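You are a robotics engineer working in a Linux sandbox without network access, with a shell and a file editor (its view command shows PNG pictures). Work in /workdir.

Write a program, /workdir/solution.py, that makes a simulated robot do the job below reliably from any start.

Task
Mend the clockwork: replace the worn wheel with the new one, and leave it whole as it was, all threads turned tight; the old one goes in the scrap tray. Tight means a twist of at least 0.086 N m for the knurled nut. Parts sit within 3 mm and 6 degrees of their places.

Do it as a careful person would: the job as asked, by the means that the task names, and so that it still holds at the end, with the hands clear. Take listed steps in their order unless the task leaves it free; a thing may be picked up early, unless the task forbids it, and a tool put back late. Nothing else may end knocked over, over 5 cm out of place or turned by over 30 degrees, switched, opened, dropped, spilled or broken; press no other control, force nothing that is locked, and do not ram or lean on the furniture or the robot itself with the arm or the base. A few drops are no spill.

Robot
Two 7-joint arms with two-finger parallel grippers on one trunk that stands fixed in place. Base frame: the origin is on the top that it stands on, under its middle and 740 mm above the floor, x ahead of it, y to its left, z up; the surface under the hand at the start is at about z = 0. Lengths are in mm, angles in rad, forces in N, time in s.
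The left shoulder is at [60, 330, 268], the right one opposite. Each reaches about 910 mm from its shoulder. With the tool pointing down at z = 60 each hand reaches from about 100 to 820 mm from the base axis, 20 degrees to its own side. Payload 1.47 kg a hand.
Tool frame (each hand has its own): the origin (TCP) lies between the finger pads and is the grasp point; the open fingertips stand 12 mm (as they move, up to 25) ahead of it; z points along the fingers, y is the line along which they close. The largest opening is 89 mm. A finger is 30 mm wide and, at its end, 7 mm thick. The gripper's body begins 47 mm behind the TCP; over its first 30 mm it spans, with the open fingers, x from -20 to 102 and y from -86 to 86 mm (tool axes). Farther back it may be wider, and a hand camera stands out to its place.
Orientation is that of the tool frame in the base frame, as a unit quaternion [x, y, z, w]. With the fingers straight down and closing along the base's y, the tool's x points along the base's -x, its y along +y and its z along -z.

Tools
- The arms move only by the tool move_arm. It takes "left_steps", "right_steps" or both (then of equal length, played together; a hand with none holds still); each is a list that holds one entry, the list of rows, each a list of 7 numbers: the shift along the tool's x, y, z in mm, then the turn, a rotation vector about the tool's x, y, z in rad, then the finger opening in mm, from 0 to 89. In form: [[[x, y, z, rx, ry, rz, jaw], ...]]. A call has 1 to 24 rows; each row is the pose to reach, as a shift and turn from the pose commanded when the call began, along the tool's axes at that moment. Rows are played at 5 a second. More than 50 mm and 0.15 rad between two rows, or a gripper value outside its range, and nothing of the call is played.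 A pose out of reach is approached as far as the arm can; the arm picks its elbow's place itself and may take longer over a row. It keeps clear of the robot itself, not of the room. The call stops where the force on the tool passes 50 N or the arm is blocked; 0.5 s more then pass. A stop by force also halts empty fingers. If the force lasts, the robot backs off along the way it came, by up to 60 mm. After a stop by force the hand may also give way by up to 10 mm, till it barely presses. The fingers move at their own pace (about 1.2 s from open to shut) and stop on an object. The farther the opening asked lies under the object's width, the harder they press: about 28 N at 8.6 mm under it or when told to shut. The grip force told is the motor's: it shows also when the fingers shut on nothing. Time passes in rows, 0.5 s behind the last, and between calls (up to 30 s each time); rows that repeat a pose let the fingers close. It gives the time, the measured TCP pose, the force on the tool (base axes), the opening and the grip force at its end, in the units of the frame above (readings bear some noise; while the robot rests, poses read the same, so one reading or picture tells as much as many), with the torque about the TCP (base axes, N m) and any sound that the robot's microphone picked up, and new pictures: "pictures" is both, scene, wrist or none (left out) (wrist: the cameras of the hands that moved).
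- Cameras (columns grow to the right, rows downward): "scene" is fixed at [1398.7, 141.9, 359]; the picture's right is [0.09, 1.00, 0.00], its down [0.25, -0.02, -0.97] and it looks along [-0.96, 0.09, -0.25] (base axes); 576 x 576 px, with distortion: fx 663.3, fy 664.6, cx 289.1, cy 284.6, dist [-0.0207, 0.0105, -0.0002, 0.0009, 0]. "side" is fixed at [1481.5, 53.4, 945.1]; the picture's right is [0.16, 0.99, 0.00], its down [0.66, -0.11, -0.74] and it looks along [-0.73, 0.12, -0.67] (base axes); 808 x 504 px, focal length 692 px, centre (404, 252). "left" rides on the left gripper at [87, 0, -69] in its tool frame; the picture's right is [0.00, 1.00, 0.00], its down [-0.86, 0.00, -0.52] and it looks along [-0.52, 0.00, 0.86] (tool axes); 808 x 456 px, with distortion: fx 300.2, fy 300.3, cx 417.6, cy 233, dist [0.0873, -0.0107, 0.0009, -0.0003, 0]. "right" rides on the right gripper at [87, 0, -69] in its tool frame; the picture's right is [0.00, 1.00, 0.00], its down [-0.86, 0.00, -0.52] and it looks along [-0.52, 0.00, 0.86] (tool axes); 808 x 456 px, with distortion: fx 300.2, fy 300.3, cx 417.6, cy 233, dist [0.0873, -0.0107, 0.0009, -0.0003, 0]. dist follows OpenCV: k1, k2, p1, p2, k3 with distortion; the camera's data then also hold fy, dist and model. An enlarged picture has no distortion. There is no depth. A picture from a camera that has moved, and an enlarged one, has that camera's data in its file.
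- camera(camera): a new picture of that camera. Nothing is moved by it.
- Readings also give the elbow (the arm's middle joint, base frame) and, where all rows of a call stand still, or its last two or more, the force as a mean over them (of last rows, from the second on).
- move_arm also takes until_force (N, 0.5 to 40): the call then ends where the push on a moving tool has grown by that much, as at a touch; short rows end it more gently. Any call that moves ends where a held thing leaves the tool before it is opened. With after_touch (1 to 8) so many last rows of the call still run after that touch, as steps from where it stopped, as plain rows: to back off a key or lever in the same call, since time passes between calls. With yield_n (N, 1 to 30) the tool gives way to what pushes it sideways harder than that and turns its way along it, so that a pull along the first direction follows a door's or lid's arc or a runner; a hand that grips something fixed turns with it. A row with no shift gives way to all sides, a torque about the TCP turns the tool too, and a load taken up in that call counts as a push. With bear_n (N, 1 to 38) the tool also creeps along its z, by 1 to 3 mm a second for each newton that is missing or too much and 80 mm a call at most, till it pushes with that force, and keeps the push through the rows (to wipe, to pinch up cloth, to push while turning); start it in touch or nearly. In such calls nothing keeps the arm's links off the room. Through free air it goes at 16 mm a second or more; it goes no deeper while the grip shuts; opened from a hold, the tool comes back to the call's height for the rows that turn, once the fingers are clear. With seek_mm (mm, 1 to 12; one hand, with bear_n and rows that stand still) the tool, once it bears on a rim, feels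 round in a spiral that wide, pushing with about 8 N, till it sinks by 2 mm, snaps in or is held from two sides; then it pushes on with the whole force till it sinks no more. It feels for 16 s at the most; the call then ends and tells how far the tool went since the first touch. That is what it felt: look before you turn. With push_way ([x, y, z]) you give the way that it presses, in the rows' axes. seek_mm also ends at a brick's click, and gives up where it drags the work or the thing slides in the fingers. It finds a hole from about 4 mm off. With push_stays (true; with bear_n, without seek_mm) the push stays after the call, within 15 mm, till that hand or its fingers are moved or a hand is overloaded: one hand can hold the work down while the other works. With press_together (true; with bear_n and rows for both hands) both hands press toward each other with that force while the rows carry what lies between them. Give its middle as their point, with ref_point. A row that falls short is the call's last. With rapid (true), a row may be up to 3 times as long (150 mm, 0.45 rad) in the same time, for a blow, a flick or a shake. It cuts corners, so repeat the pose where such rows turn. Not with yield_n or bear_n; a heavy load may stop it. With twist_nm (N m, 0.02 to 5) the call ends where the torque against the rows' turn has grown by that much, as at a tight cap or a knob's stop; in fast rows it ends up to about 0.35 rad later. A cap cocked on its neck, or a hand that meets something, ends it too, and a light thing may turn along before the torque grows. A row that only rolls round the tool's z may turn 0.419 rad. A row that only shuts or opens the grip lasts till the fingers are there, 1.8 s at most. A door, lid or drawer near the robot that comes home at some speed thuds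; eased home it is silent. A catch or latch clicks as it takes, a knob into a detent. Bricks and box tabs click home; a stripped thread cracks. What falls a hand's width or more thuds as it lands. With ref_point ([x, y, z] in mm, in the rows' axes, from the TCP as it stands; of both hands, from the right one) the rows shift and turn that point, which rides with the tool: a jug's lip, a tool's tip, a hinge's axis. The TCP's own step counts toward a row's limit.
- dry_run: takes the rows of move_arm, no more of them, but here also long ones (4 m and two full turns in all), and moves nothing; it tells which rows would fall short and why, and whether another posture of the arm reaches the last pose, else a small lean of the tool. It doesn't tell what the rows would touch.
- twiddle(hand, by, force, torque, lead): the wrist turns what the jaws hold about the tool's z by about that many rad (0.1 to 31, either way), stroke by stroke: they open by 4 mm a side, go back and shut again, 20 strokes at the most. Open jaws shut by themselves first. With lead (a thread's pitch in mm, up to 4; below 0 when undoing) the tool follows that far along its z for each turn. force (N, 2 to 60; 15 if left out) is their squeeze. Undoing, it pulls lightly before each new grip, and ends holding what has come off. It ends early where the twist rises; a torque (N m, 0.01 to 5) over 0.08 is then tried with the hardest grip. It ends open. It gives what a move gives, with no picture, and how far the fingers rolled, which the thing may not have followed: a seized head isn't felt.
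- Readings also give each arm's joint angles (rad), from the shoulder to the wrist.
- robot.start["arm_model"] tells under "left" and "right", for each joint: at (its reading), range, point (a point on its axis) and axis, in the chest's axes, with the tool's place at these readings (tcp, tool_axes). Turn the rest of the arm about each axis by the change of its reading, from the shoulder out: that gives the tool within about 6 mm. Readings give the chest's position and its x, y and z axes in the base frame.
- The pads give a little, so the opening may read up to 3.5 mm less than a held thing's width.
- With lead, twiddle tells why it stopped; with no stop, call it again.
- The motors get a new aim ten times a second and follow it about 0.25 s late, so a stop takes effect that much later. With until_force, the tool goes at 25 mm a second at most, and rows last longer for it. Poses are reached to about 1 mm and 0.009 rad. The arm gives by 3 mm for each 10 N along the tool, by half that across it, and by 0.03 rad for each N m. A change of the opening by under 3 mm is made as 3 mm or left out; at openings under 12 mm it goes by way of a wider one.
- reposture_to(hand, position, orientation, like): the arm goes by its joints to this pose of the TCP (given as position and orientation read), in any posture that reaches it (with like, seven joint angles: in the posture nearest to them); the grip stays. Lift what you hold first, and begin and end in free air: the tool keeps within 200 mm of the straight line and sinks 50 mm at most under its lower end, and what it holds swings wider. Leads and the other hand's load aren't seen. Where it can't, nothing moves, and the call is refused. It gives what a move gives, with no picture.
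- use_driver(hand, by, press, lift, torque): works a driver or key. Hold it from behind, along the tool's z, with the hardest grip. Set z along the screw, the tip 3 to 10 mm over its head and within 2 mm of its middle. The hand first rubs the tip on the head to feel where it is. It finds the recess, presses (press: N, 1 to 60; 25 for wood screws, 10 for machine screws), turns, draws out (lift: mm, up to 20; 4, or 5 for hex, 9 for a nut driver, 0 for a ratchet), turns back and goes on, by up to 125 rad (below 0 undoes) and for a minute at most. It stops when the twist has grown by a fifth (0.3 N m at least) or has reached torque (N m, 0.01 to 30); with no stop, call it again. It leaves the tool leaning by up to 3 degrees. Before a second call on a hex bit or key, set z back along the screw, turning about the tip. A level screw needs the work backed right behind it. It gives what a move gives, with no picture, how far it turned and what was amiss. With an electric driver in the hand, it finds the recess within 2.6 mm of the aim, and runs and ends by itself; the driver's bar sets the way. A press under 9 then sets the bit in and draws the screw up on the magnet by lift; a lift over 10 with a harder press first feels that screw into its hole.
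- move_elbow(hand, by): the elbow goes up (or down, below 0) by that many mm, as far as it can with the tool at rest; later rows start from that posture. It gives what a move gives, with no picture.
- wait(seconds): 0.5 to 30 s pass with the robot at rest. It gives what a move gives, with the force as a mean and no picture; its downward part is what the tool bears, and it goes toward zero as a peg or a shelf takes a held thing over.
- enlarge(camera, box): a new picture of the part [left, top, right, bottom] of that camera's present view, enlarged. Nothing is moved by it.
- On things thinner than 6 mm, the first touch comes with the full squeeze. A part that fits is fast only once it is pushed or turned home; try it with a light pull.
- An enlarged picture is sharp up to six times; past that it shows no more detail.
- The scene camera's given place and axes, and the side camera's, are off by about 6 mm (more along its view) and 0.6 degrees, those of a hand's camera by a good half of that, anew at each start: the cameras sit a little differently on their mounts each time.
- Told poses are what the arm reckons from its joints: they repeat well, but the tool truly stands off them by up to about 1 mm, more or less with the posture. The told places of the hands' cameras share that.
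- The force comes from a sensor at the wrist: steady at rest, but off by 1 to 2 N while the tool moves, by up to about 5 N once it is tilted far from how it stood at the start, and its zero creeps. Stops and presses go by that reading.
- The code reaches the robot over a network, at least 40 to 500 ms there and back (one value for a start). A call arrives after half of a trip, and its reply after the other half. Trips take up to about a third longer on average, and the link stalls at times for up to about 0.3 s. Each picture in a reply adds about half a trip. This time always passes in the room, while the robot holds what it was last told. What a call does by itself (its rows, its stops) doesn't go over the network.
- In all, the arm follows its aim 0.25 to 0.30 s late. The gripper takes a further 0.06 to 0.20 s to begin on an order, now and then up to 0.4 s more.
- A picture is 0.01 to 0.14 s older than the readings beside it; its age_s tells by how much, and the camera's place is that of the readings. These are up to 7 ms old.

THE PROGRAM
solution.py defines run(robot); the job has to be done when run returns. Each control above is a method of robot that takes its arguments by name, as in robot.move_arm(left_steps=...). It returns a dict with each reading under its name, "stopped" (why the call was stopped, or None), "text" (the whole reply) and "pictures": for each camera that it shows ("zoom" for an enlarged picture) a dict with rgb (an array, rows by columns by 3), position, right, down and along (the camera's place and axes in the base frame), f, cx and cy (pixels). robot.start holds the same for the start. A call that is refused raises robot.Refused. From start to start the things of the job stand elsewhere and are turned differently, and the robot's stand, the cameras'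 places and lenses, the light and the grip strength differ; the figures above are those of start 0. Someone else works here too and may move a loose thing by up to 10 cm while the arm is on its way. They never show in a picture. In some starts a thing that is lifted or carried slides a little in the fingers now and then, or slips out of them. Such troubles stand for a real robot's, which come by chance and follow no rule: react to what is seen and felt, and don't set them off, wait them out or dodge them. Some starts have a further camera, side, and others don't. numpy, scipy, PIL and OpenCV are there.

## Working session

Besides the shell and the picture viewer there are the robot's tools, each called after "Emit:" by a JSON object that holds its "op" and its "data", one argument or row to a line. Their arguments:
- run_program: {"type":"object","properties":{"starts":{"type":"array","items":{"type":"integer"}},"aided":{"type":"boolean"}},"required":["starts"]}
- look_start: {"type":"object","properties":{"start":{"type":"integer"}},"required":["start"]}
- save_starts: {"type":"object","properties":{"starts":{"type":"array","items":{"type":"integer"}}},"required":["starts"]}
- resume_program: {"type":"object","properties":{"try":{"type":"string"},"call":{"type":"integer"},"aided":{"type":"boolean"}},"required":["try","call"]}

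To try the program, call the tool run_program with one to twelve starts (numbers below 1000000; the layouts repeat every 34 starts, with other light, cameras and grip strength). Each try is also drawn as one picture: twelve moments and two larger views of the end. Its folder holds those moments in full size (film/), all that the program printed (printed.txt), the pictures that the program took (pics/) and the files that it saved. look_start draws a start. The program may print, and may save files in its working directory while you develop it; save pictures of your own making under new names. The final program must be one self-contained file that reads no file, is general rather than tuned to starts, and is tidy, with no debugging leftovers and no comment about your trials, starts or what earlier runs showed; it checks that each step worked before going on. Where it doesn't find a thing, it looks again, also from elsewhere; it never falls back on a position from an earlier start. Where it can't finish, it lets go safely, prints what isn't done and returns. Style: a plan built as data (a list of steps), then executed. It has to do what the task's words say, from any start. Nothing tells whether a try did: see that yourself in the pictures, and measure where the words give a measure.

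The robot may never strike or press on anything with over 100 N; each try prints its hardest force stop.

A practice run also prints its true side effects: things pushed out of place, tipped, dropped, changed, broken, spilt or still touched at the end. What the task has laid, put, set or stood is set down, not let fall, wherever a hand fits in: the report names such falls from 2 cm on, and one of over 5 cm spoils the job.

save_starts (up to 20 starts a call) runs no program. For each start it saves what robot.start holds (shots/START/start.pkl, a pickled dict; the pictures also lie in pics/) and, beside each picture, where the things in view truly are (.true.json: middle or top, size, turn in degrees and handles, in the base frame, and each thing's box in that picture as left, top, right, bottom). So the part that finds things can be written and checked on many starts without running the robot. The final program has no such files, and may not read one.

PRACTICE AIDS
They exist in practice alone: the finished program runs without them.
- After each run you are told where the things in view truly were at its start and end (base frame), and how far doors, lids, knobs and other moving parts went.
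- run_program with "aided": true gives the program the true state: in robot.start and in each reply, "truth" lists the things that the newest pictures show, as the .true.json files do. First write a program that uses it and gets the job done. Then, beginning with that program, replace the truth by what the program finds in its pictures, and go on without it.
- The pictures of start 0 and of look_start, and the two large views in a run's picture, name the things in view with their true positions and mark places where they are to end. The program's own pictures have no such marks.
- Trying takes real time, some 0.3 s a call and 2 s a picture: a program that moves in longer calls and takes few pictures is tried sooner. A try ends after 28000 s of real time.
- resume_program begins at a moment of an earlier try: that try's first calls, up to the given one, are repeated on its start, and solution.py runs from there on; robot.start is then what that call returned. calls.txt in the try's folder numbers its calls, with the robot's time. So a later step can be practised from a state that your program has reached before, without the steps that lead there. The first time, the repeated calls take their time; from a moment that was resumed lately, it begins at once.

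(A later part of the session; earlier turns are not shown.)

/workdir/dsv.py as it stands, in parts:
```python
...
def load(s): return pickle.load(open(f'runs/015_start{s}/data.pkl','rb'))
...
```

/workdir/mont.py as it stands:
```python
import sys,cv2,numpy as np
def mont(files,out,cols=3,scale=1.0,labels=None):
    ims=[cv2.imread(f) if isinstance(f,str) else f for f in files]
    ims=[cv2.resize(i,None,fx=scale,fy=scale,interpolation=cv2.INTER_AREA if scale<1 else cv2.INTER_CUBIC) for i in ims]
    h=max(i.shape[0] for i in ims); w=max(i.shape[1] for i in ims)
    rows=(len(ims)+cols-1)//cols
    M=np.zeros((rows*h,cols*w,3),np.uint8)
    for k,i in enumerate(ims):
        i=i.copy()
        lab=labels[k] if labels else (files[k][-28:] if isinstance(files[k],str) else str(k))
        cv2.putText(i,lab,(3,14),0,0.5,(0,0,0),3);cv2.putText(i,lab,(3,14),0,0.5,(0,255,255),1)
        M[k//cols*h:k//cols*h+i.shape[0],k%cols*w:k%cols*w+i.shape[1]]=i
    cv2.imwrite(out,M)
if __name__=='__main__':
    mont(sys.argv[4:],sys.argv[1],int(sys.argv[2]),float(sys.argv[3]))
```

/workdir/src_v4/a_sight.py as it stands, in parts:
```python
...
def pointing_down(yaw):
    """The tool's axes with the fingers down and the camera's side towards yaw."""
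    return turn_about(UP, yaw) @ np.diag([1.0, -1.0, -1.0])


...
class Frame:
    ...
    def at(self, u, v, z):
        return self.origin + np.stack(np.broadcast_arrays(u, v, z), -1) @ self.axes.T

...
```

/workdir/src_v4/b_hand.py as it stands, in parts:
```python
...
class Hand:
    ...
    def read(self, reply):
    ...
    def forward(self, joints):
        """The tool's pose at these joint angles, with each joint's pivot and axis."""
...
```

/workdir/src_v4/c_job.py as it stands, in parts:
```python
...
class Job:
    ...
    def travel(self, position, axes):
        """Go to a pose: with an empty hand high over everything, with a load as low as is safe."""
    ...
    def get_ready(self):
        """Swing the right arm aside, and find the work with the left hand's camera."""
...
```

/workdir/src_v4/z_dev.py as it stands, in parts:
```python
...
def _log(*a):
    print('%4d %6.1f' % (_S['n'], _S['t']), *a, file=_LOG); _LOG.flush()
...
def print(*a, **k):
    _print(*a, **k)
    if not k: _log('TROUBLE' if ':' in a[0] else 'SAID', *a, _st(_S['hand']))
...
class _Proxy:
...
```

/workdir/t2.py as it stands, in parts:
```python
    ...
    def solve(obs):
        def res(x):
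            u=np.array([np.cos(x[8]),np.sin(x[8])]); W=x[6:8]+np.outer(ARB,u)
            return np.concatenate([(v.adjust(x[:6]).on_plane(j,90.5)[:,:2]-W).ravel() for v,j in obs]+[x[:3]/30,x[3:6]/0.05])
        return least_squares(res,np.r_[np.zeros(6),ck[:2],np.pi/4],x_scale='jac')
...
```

View /workdir/v/a.png

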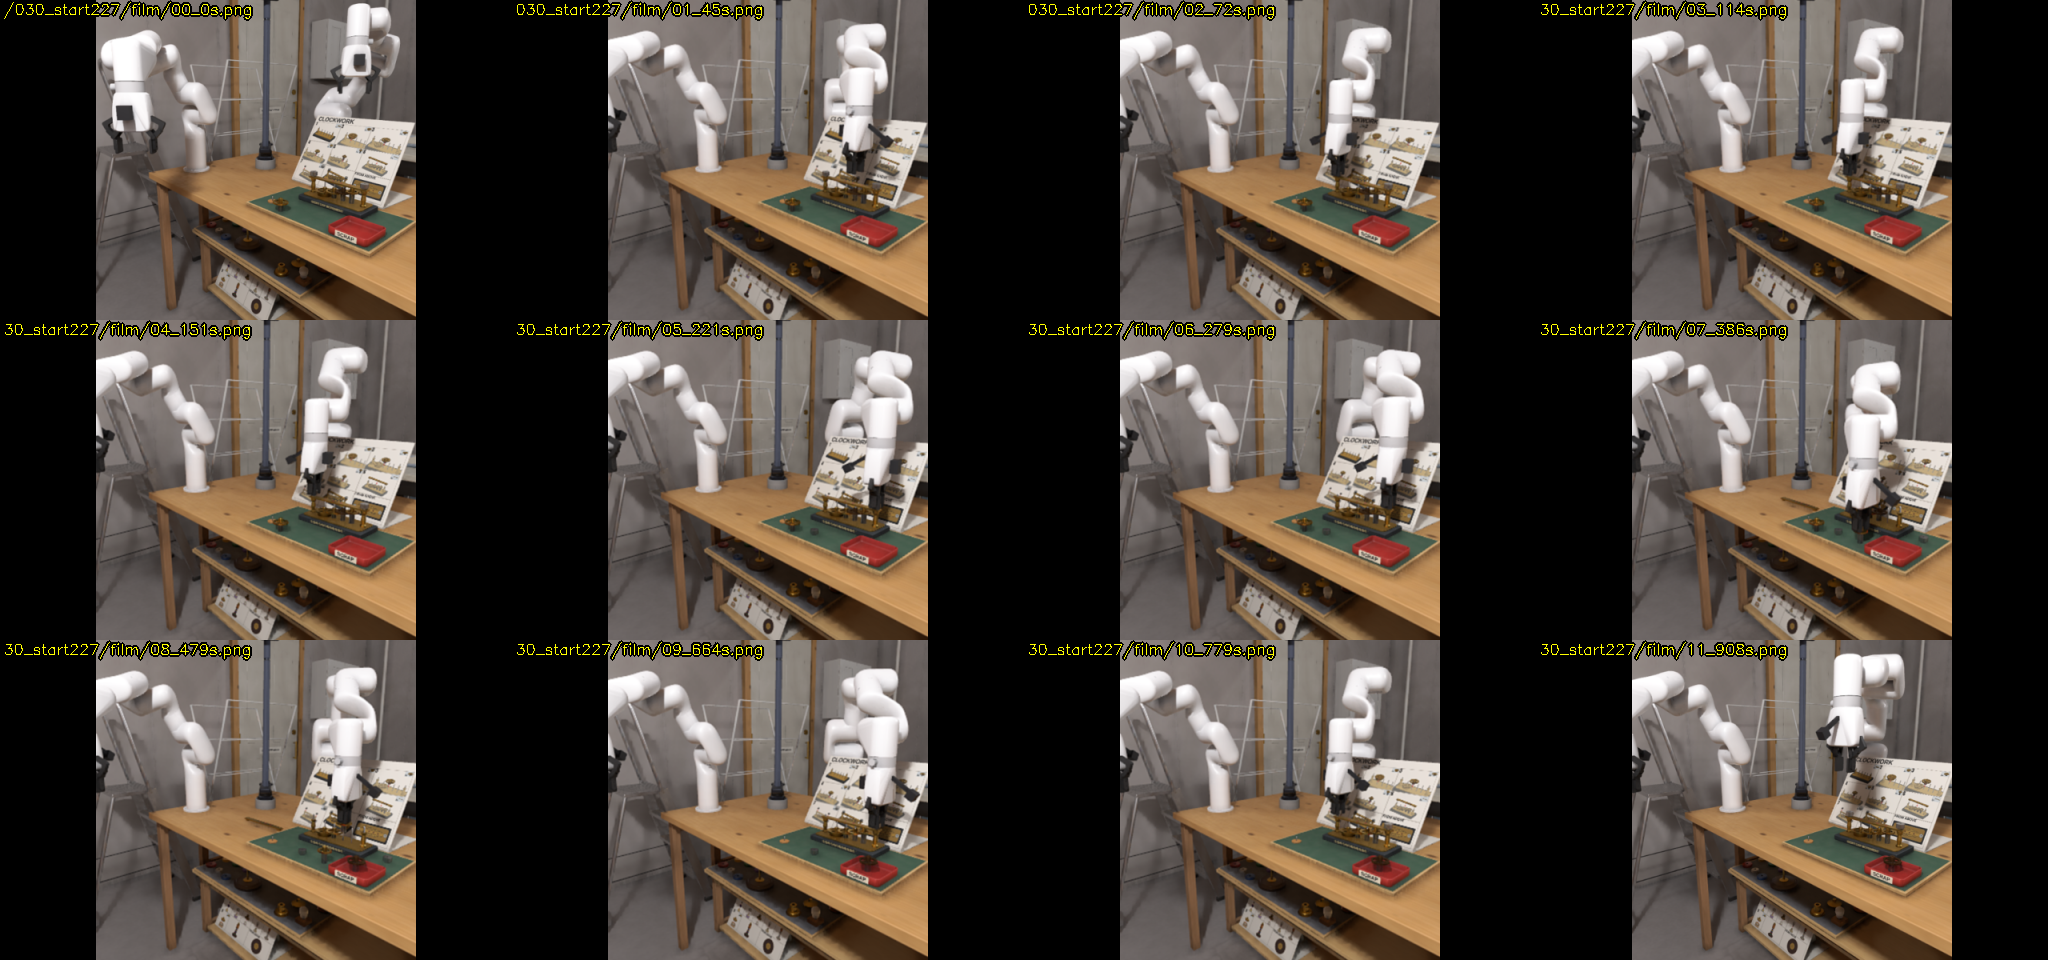

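```bash
cd /workdir && python3 - <<'E'
import cv2,glob,numpy as np
fs=sorted(glob.glob('runs/030_start227/film/*.png'))
ims=[cv2.imread(f) for f in fs]; print(ims[0].shape)
t=[cv2.resize(i[80:300,240:400],None,fx=2.5,fy=2.5,interpolation=cv2.INTER_CUBIC) for i in ims]
cv2.imwrite('v/a.png',np.vstack([np.hstack(t[:4]),np.hstack([t[5],t[7],t[8],t[11]])]))
E
python3 - <<'E'
import pickle
for n in (22,23,6,10,24,3,7):
    s=pickle.load(open(f'/workdir/shots/{n}/start.pkl','rb')); print(n,s['left_joint angles'],s['left_position'])
E
head -20 runs/030_start227/calls.txt; ls runs/030_start227/pics | head -30
```

```text
(400, 640, 3)
22 [-0.34, -0.386, -0.168, 2.135, -0.063, 1.389, 2.658] [373.7, 520.2, 325.9]
23 [1.073, -0.901, -0.689, 2.115, -0.532, 1.765, -2.653] [363.5, 373.5, 367.4]
6 [-0.798, -0.319, 0.333, 2.166, 0.108, 1.281, 2.63] [416.7, 486.7, 290.3]
10 [-0.764, -0.675, 0.288, 2.189, 0.178, 1.607, 2.611] [331.6, 418.4, 369.9]
24 [-1.141, -0.407, 0.564, 2.169, 0.22, 1.328, 2.471] [399.0, 501.3, 299.0]
3 [-0.899, -0.431, 0.496, 2.108, 0.202, 1.422, 2.67] [415.5, 431.4, 330.9]
7 [-0.927, -0.429, 0.258, 2.033, 0.106, 1.525, 2.445] [354.0, 525.3, 370.0]
1 1.8 s move_arm
2 3.1 s move_arm
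3 6.9 s reposture_to
4 7.3 s camera
5 10.6 s move_arm
6 11.0 s enlarge
7 15.4 s move_arm
8 15.7 s enlarge
9 18.1 s move_arm
10 18.5 s enlarge
11 22.8 s move_arm
12 23.2 s enlarge
13 27.5 s move_arm
14 27.9 s enlarge
15 29.8 s move_arm
16 30.2 s enlarge
17 34.6 s move_arm
18 35.0 s camera
19 38.5 s move_arm
20 38.9 s camera
000_left.json
000_left.png
000_right.json
000_right.png
000_scene.json
000_scene.png
000_side.json
000_side.png
005_left.json
005_left.png
007_zoom.json
007_zoom.png
010_zoom.json
010_zoom.png
012_zoom.json
012_zoom.png
015_zoom.json
015_zoom.png
017_zoom.json
017_zoom.png
020_zoom.json
020_zoom.png
023_left.json
023_left.png
025_left.json
025_left.png
028_left.json
028_left.png
030_zoom.json
030_zoom.png
```

View /workdir/v/a.png

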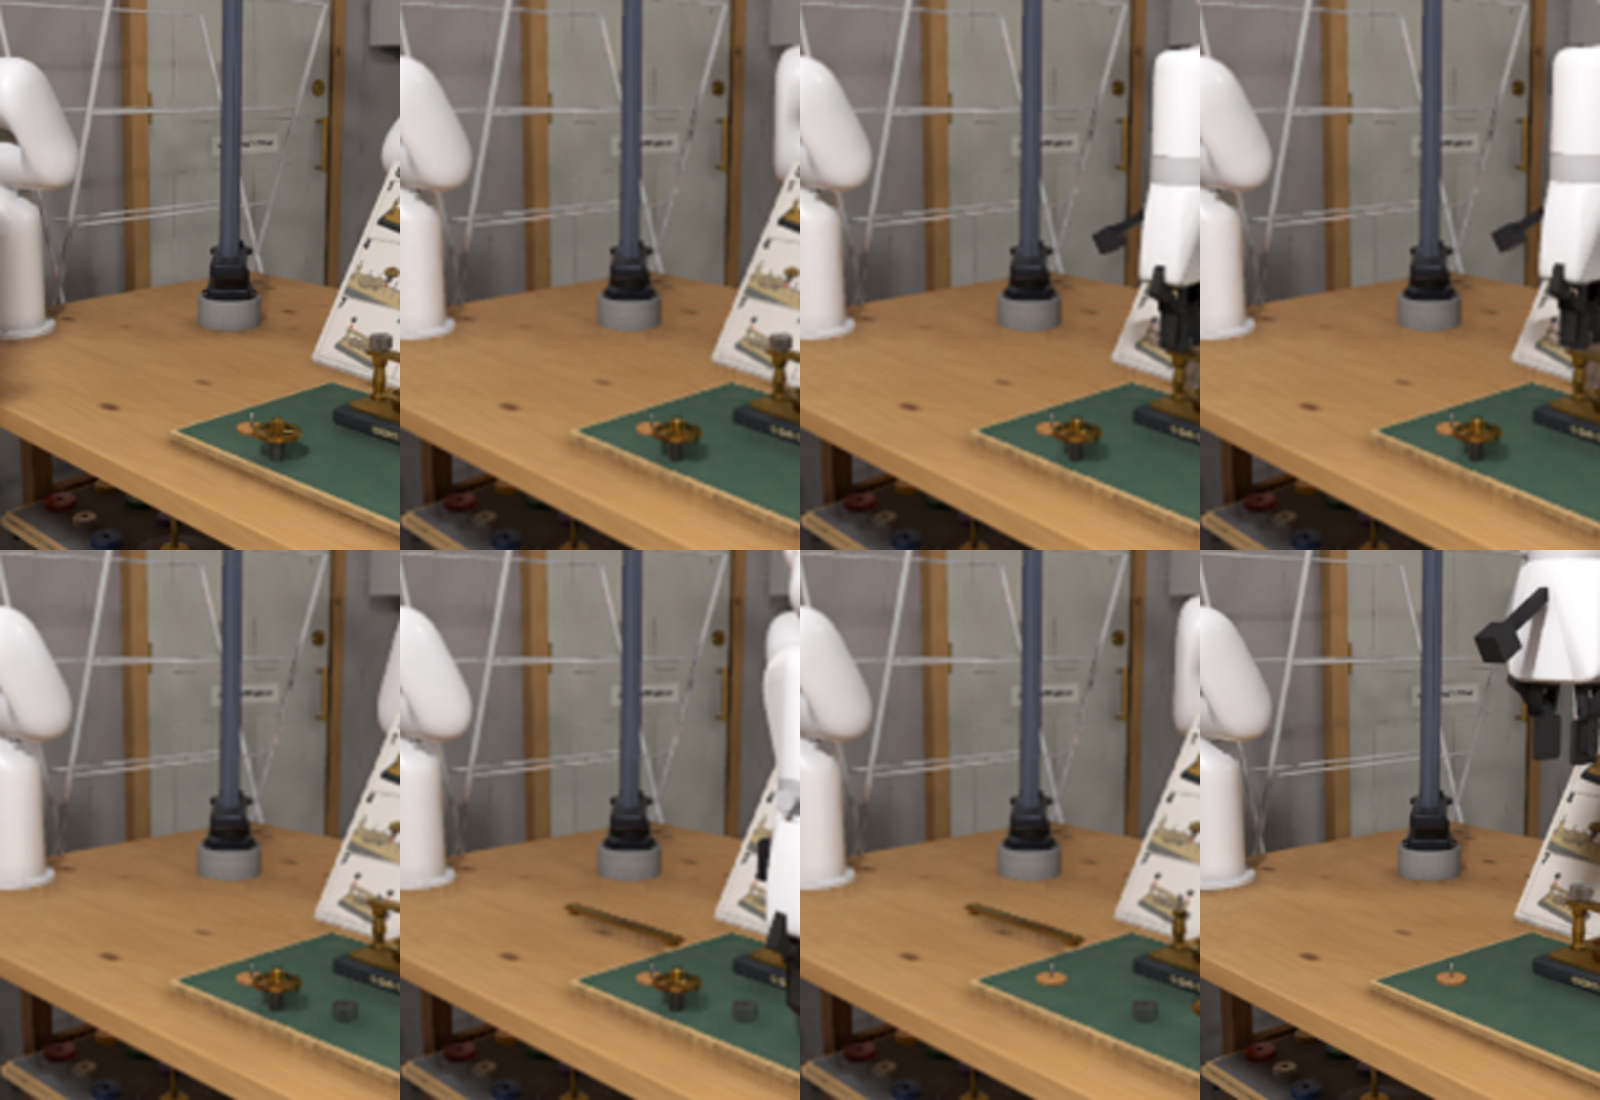

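```bash
cd /workdir && sed -n 36,60p runs/030_start227/log.txt | cut -c1-200; ls runs/030_start227/pics/*left.png | head -12; python3 mont.py v/a.png 3 0.6 $(ls runs/030_start227/pics/*left.png | sed -n 2,10p)
```

```text
  64  155.9    rings 0.90
  64  155.9   sight (array([-93.12,   0.03, 116.7 ]), array([-0.75,  0.23,  0.  ]), 44.7)
  64  155.9   hold near nut [-0.77 -0.24 12.5 ] tilt [0.11 0.04]
  64  155.9  PIN near nut [-92.64  -0.43] [-92.95  -0.13]
  64  155.9   handiest 11 of 150 [ -25.14 -133.42   40.51]
  64  155.9   way near nut -92,0,110 -92,-28,110 -92,-56,98 -92,-83,69 -69,-100,63 -47,-116,66 -25,-133,38 -25,-133,38
  67  166.7   feel to 35.5 True p [610.1 130.2  43. ] e [ 0.42 -0.51  0.  ] F [-0.4  0.   1. ] Tz 0.01 w 23.2
  67  166.7  lower near nut [ -25.93 -133.17   12.  ] p [610.1 130.2  43. ] e [ 0.42 -0.51  0.  ] F [-0.4  0.   1. ] Tz 0.01 w 23.2
  68  168.2   jaw 34 p [610.2 130.2  42.9] e [ 0.52 -0.51 -0.1 ] F [ 0.2 -0.3  0.4] Tz 0.02 w 33.6 gf 0.2
  69  169.9 STEP unscrew the far nut
  71  174.2   strays True [(array([-160., -122.]), array([24., 24.]))]
  73  179.8  clock [533.21 242.89] 44.79
  75  182.3    rings 0.88
  75  182.3   sight (array([ 91.54,  -0.23, 106.  ]), array([-0.46, -0.23,  0.  ]), 44.9)
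  75  182.3  onpin far nut (array([ 91.54,  -0.23, 106.  ]), array([-0.46, -0.23]))
  77  186.8   feel to 118.5 False p [598.5 306.6 117.8] e [ 0.13 -0.55 -0.7 ] F [ 0.4 -0.2  0.5] Tz 0.02 w 33.6
  78  188.5   jaw 13 p [598.3 306.8 118. ] e [-0.07 -0.35 -0.5 ] F [-0.2  0.3  0.4] Tz 0.03 w 23.6 gf 27.5
  79  188.5    rings 0.95
  79  188.5   sight (array([ 91.28,  -0.23, 106.  ]), array([-0.26,  0.  ,  0.  ]), 44.9)
  79  188.5   hold far nut [ 0.08 -0.24 12.  ] tilt [-0.06 -0.15]
  81  195.9   roll False yaw 45 p [599.5 308.3 118.8] e [ 1.13  1.15 -0.08] F [3.  1.2 0.2] Tz 0.0 w 23.6 c [ 91.76  -0.4  118.88]
  83  203.0   roll False yaw 45 p [599.1 308.2 119. ] e [ 0.49  0.95 -0.26] F [3.3 1.2 0.2] Tz 0.01 w 23.6 c [ 92.01  -0.52 119.26]
  85  209.6   roll False yaw 45 p [599.  308.  119.9] e [0.13 0.66 0.27] F [0.2 2.2 0.4] Tz -0.01 w 23.6 c [ 92.15  -0.4  119.63]
  87  216.7   roll False yaw 45 p [598.7 307.7 120.1] e [-0.19  0.18  0.09] F [ 0.6 -0.1  0.2] Tz 0.0 w 23.2 c [ 92.18  -0.44 120.01]
  89  223.7   roll False yaw 45 p [599.3 308.  120.1] e [ 0.36  0.49 -0.29] F [-0.6  1.8  1. ] Tz 0.02 w 23.6 c [ 92.24  -0.31 120.39]
runs/030_start227/pics/000_left.png
runs/030_start227/pics/005_left.png
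runs/030_start227/pics/023_left.png
runs/030_start227/pics/025_left.png
runs/030_start227/pics/028_left.png
runs/030_start227/pics/093_left.png
runs/030_start227/pics/096_left.png
runs/030_start227/pics/154_left.png
runs/030_start227/pics/156_left.png
runs/030_start227/pics/174_left.png
runs/030_start227/pics/176_left.png
runs/030_start227/pics/196_left.png
```

View /workdir/v/a.png

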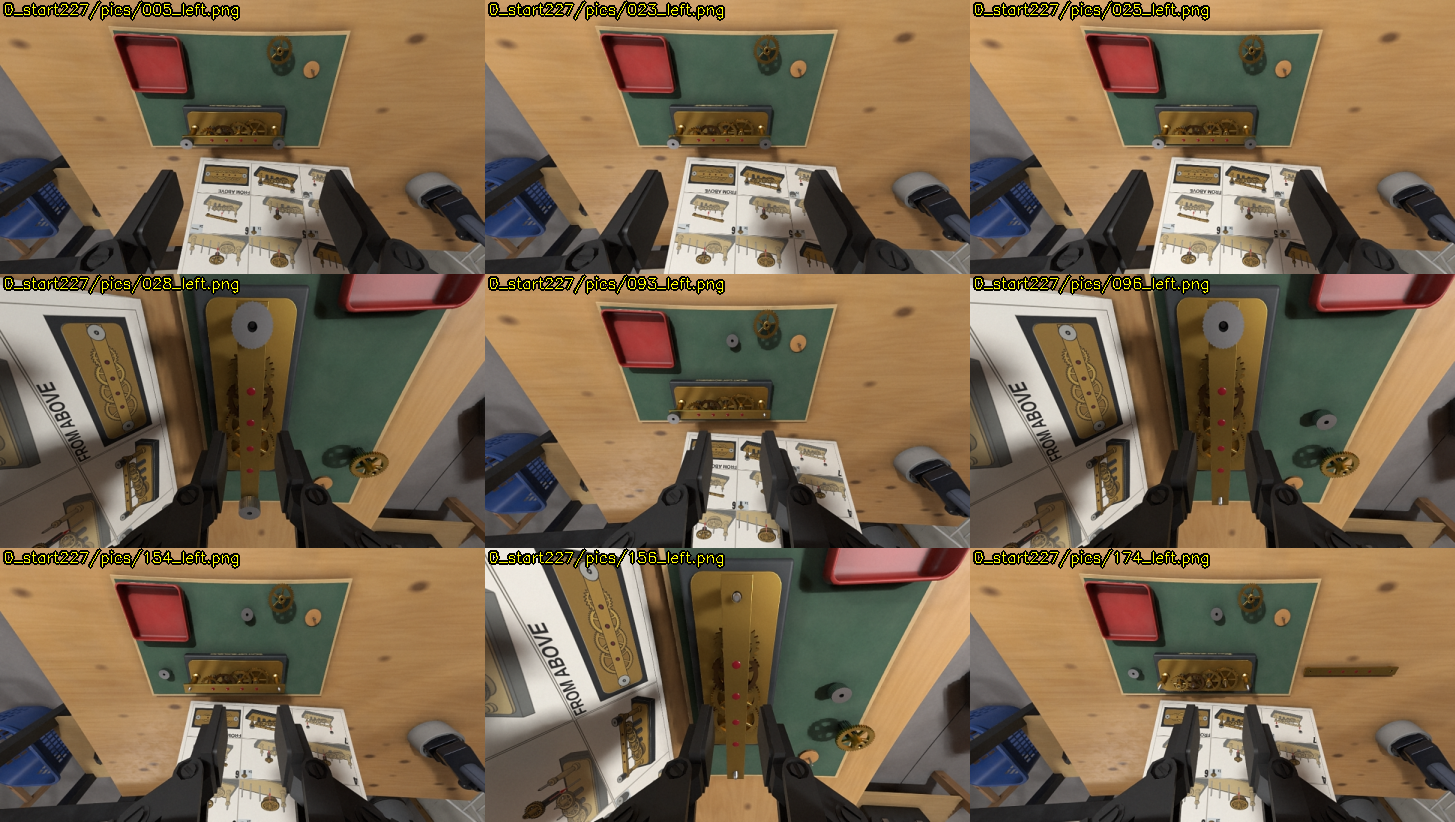

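```bash
cd /workdir && cat tb.sh mk.sh; ls x/ | head -80; ls x/e*.py 2>/dev/null | tail -2 | xargs tail -n 30
```

```text
#!/bin/bash
# tb.sh experiment.py state.pkl... : dev build that goes on from saved states (_D, in order)
cd /workdir; ./mk.sh >/dev/null; e=$1; shift
python3 - "$@" <<'PY' >> solution.py
import sys, base64
print("import base64\n_D = [pickle.loads(base64.b64decode(b)) for b in %r]" % [base64.b64encode(open(f, 'rb').read()).decode() for f in sys.argv[1:]])
print("def _mine(robot): return min(_D, key=lambda d: np.linalg.norm(d['aim'][0] - robot.start['left_position']))")
PY
cat $e >> solution.py; python3 -c "import solution" && rm -f log.txt
#!/bin/bash
cd /workdir
if [ "$1" = final ]; then cat src/a_sight.py src/b_hand.py src/c_job.py > solution.py; else cat src/a_sight.py src/b_hand.py src/c_job.py src/z_dev.py > solution.py; fi
python3 -c "import solution" && rm -f log.txt; wc -l solution.py
common.py
e1.py
e2.py
e3.py
leaf.py
patch1.py
patch2.py
patch3.py
patch4.py
rest.py
restset.pkl
restset.py
stats.py
sub.py
t10.py
t11.py
t12.py
t13.py
t14.py
t15.py
t16.py
t17.py
t18.py
t19.py
t20.py
t9.py
==> x/e2.py <==
def run(robot):
    j = _load(_Proxy(robot), _D, False)
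    def step(job, name):
        job.search(job.parts[name])
    attempt(j, 'search', step, 'new wheel')
    attempt(j, *PLAN[-1])

==> x/e3.py <==
        part = j.parts['escape wheel']
        j.take(part); lay(j, part, -380, -130)
        j.hand.jaw = 58
        j.travel(level_with(part.top, 150), pointing_down(j.clock.yaw - 90)); rest = j.sight_rest(part.kind, part.top)
        rest2 = replace(rest)
        hd = Job.handiest; Job.handiest = lambda s, p, poses, o: 1
        j.grip_waist(part, rest); Job.handiest = hd
        _log('HOLD', j.hold.up)
        lay(j, part, -380, -130)
        attempt(j, 'search', Job.search, part)
        j.travel(j.clock.at(23.6, 0, 132), pointing_down(j.clock.yaw)); j.sight_on_pin(j.parts['new wheel']); j.sight_on_pin(part)
        _log('TRAY', j.is_in_tray(j.parts['worn wheel']))
    else:
        part = j.parts['far nut']
        j.take(part); lay(j, part, -380, -130, tilt=68)
        for turn in (-90,):
            j.hand.jaw = 45
            j.travel(level_with(part.top, 90), pointing_down(j.clock.yaw + turn)); rest = j.sight_rest(part.kind, part.top)
        j.survey()
        j.ground.likely_places(part, j.blocks(part))
        rest.heading += 180 * (abs(wrap(rest.heading - j.clock.yaw)) < 90)
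        sr = Job.sight_rest
        def flipped(s, k, near, like=None):
            r = sr(s, k, near, like and replace(like, heading=like.heading + 180)); return replace(r, heading=r.heading + 180)
        Job.sight_rest = flipped
        j.grip_waist(part, rest); j.set_down_raised()
        Job.sight_rest = sr
        attempt(j, 'search', Job.search, part)
        attempt(j, *PLAN[-3])
    attempt(j, *PLAN[-1])
```

```bash
cd /workdir && cat > x/e4.py <<'E'
def _post(h, position, axes, swivel):
    joints, free = np.array(h.joints, float), [0, 1, 3, 4, 5, 6]
    joints[2] = swivel
    for _ in range(100):
        tcp, tool, pivots, spindles = h.forward(joints)
        error = np.r_[(position - tcp) / 300, Rotation.from_matrix(axes @ tool.T).as_rotvec()]
        if np.linalg.norm(error) < 1e-3: return joints
        slope = np.c_[np.cross(spindles, tcp - pivots) / 300, spindles][free].T
        change = slope.T @ np.linalg.solve(slope @ slope.T + 1e-3 * np.eye(6), error)
        joints[free] += change * min(1, 0.3 / np.abs(change).max())
def run(robot):
    robot = _Proxy(robot); j = Job(robot); j.get_ready(); h = j.hand
    def leaf():
        r = robot.camera(camera='scene'); t = r['truth']
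        t = t['things'] if isinstance(t, dict) and 'things' in t else t
        return [(x['centre'][:2], x['yaw']) for x in t if 'leaflet' in x['name']]
    _log('leaf', leaf())
    h.jaw = 34
    j.travel(j.clock.at(92, 0, 150), pointing_down(j.clock.yaw)); _log('at', h.joints, leaf())
    p, a = h.position, h.axes
    for sw in (0, -0.3, -0.6, -0.3, 0, 0.2, 0.4, 0.6, 0.8, 1.0, 1.2):
        q = _post(h, p, a, sw); t0 = _S['t']
        try:
            r = h.read(robot.reposture_to(hand='left', position=p.tolist(), like=q.tolist(), orientation=Rotation.from_matrix(a).as_quat().tolist()))
        except robot.Refused as e:
            _log('refused', e); continue
        _log('swivel', sw, q, h.joints, 'dt %.1f' % (_S['t'] - t0), h.position - p, r['stopped'], leaf())
    _log(r['text'])
E
./tb.sh x/e4.py
```

```text
(no output)
```

Emit:
{"op": "run_program", "data": {
  "starts": [23,22,10,2],
  "aided": true
}}

```text
start 23: the program ran to its end; ended at 27 s after 29 calls; force stops 0; side effects: none; picture: runs/031_start23/film.png
truly, at the start (base frame, mm): barrel wheel middle [502.0, 212.0, 50.0], turned 45.0 degrees; six spoke wheel middle [528.0, 238.0, 53.0], turned 45.0 degrees; escape wheel middle [572.0, 282.0, 60.0], turned 45.0 degrees; new wheel middle [587.0, 68.0, 33.0], turned -127.0 degrees; movement bridge middle [534.0, 244.0, 85.0], turned 45.0 degrees; knurled nut middle [469.0, 179.0, 98.0], turned 45.0 degrees; knurled nut middle [599.0, 309.0, 98.0], turned 45.0 degrees; worn wheel middle [551.0, 261.0, 57.0], turned 45.0 degrees; scrap tray top [732.0, 258.0, 16.0], turned 45.0 degrees; clock leaflet middle [308.0, 328.0, 133.0], turned 40.0 degrees; clockwork middle [534.0, 244.0, 55.0], turned 45.0 degrees
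truly, at the end (base frame, mm): barrel wheel middle [502.0, 212.0, 50.0], turned 45.0 degrees; six spoke wheel middle [528.0, 238.0, 53.0], turned 45.0 degrees; escape wheel middle [572.0, 282.0, 60.0], turned 45.0 degrees; new wheel middle [587.0, 68.0, 33.0], turned -127.0 degrees; movement bridge middle [534.0, 244.0, 85.0], turned 45.0 degrees; knurled nut middle [469.0, 179.0, 98.0], turned 45.0 degrees; knurled nut middle [599.0, 309.0, 98.0], turned 45.0 degrees; worn wheel middle [551.0, 261.0, 57.0], turned 45.0 degrees; scrap tray top [732.0, 258.0, 16.0], turned 45.0 degrees; clockwork middle [534.0, 244.0, 55.0], turned 45.0 degrees; green project board middle [576.0, 202.0, 16.0], turned 45.0 degrees; scrap tray middle [732.0, 258.0, 23.0], turned 45.0 degrees; clock leaflet middle [343.0, 329.0, 133.0], turned 42.0 degrees

start 22: the program ran to its end; ended at 26 s after 29 calls; force stops 0; side effects: none; picture: runs/031_start22/film.png
truly, at the start (base frame, mm): barrel wheel middle [431.0, 212.0, 50.0], turned 45.0 degrees; six spoke wheel middle [457.0, 238.0, 53.0], turned 45.0 degrees; escape wheel middle [501.0, 282.0, 60.0], turned 45.0 degrees; new wheel middle [368.0, 110.0, 33.0], turned 173.0 degrees; movement bridge middle [463.0, 244.0, 85.0], turned 45.0 degrees; knurled nut middle [398.0, 179.0, 98.0], turned 45.0 degrees; knurled nut middle [528.0, 309.0, 98.0], turned 45.0 degrees; worn wheel middle [480.0, 261.0, 57.0], turned 45.0 degrees; scrap tray top [661.0, 258.0, 16.0], turned 45.0 degrees; clock leaflet middle [330.0, 376.0, 133.0], turned 45.0 degrees; clockwork middle [463.0, 244.0, 55.0], turned 45.0 degrees
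truly, at the end (base frame, mm): barrel wheel middle [431.0, 212.0, 50.0], turned 45.0 degrees; six spoke wheel middle [457.0, 238.0, 53.0], turned 45.0 degrees; escape wheel middle [501.0, 282.0, 60.0], turned 45.0 degrees; new wheel middle [368.0, 110.0, 33.0], turned 173.0 degrees; movement bridge middle [463.0, 244.0, 85.0], turned 45.0 degrees; knurled nut middle [398.0, 179.0, 98.0], turned 45.0 degrees; knurled nut middle [528.0, 309.0, 98.0], turned 45.0 degrees; worn wheel middle [480.0, 261.0, 57.0], turned 45.0 degrees; scrap tray top [661.0, 258.0, 16.0], turned 45.0 degrees; clockwork middle [463.0, 244.0, 55.0], turned 45.0 degrees; green project board middle [506.0, 202.0, 16.0], turned 45.0 degrees; clock leaflet middle [370.0, 413.0, 133.0], turned 42.0 degrees; scrap tray middle [661.0, 258.0, 23.0], turned 45.0 degrees

start 10: the program ran to its end; ended at 32 s after 29 calls; force stops 0; side effects: none; picture: runs/031_start10/film.png
truly, at the start (base frame, mm): barrel wheel middle [502.0, 212.0, 50.0], turned 45.0 degrees; six spoke wheel middle [527.0, 238.0, 53.0], turned 45.0 degrees; escape wheel middle [572.0, 282.0, 60.0], turned 45.0 degrees; new wheel middle [472.0, 38.0, 33.0], turned -147.0 degrees; movement bridge middle [534.0, 244.0, 85.0], turned 45.0 degrees; knurled nut middle [469.0, 179.0, 98.0], turned 45.0 degrees; knurled nut middle [599.0, 309.0, 98.0], turned 45.0 degrees; worn wheel middle [551.0, 261.0, 57.0], turned 45.0 degrees; scrap tray top [732.0, 258.0, 16.0], turned 45.0 degrees; clock leaflet middle [346.0, 438.0, 133.0], turned 41.0 degrees; clockwork middle [534.0, 244.0, 55.0], turned 45.0 degrees; green project board middle [576.0, 202.0, 16.0], turned 45.0 degrees; scrap tray middle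 [732.0, 258.0, 23.0], turned 45.0 degrees
truly, at the end (base frame, mm): barrel wheel middle [502.0, 212.0, 50.0], turned 45.0 degrees; six spoke wheel middle [527.0, 238.0, 53.0], turned 45.0 degrees; escape wheel middle [572.0, 282.0, 60.0], turned 45.0 degrees; new wheel middle [472.0, 38.0, 33.0], turned -147.0 degrees; movement bridge middle [534.0, 244.0, 85.0], turned 45.0 degrees; knurled nut middle [469.0, 179.0, 98.0], turned 45.0 degrees; knurled nut middle [599.0, 309.0, 98.0], turned 45.0 degrees; worn wheel middle [551.0, 261.0, 57.0], turned 45.0 degrees; scrap tray top [732.0, 258.0, 16.0], turned 45.0 degrees; clockwork middle [534.0, 244.0, 55.0], turned 45.0 degrees; green project board middle [576.0, 202.0, 16.0], turned 45.0 degrees; scrap tray middle [732.0, 258.0, 23.0], turned 45.0 degrees; clock leaflet middle [346.0, 438.0, 133.0], turned 41.0 degrees

start 2: the program ran to its end; ended at 29 s after 29 calls; force stops 0; side effects: movement leaflet is still touched; picture: runs/031_start2/film.png
truly, at the start (base frame, mm): barrel wheel middle [537.0, 248.0, 50.0], turned 45.0 degrees; six spoke wheel middle [563.0, 273.0, 53.0], turned 45.0 degrees; escape wheel middle [607.0, 318.0, 60.0], turned 45.0 degrees; new wheel middle [470.0, 101.0, 33.0], turned -36.0 degrees; movement bridge middle [569.0, 279.0, 85.0], turned 45.0 degrees; knurled nut middle [504.0, 214.0, 98.0], turned 45.0 degrees; knurled nut middle [634.0, 344.0, 98.0], turned 45.0 degrees; worn wheel middle [586.0, 296.0, 57.0], turned 45.0 degrees; scrap tray top [767.0, 294.0, 16.0], turned 45.0 degrees; clock leaflet middle [358.0, 401.0, 133.0], turned 39.0 degrees; clockwork middle [569.0, 279.0, 55.0], turned 45.0 degrees; green project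 board middle [612.0, 237.0, 16.0], turned 45.0 degrees
truly, at the end (base frame, mm): barrel wheel middle [537.0, 248.0, 50.0], turned 45.0 degrees; six spoke wheel middle [563.0, 273.0, 53.0], turned 45.0 degrees; escape wheel middle [607.0, 318.0, 60.0], turned 45.0 degrees; new wheel middle [470.0, 101.0, 33.0], turned -36.0 degrees; movement bridge middle [569.0, 279.0, 85.0], turned 45.0 degrees; knurled nut middle [504.0, 214.0, 98.0], turned 45.0 degrees; knurled nut middle [634.0, 344.0, 98.0], turned 45.0 degrees; worn wheel middle [586.0, 296.0, 57.0], turned 45.0 degrees; scrap tray top [767.0, 294.0, 16.0], turned 45.0 degrees; clockwork middle [569.0, 279.0, 55.0], turned 45.0 degrees; green project board middle [612.0, 237.0, 16.0], turned 45.0 degrees; scrap tray middle [767.0, 294.0, 23.0], turned 45.0 degrees; clock leaflet middle [360.0, 406.0, 134.0], turned 39.0 degrees
```

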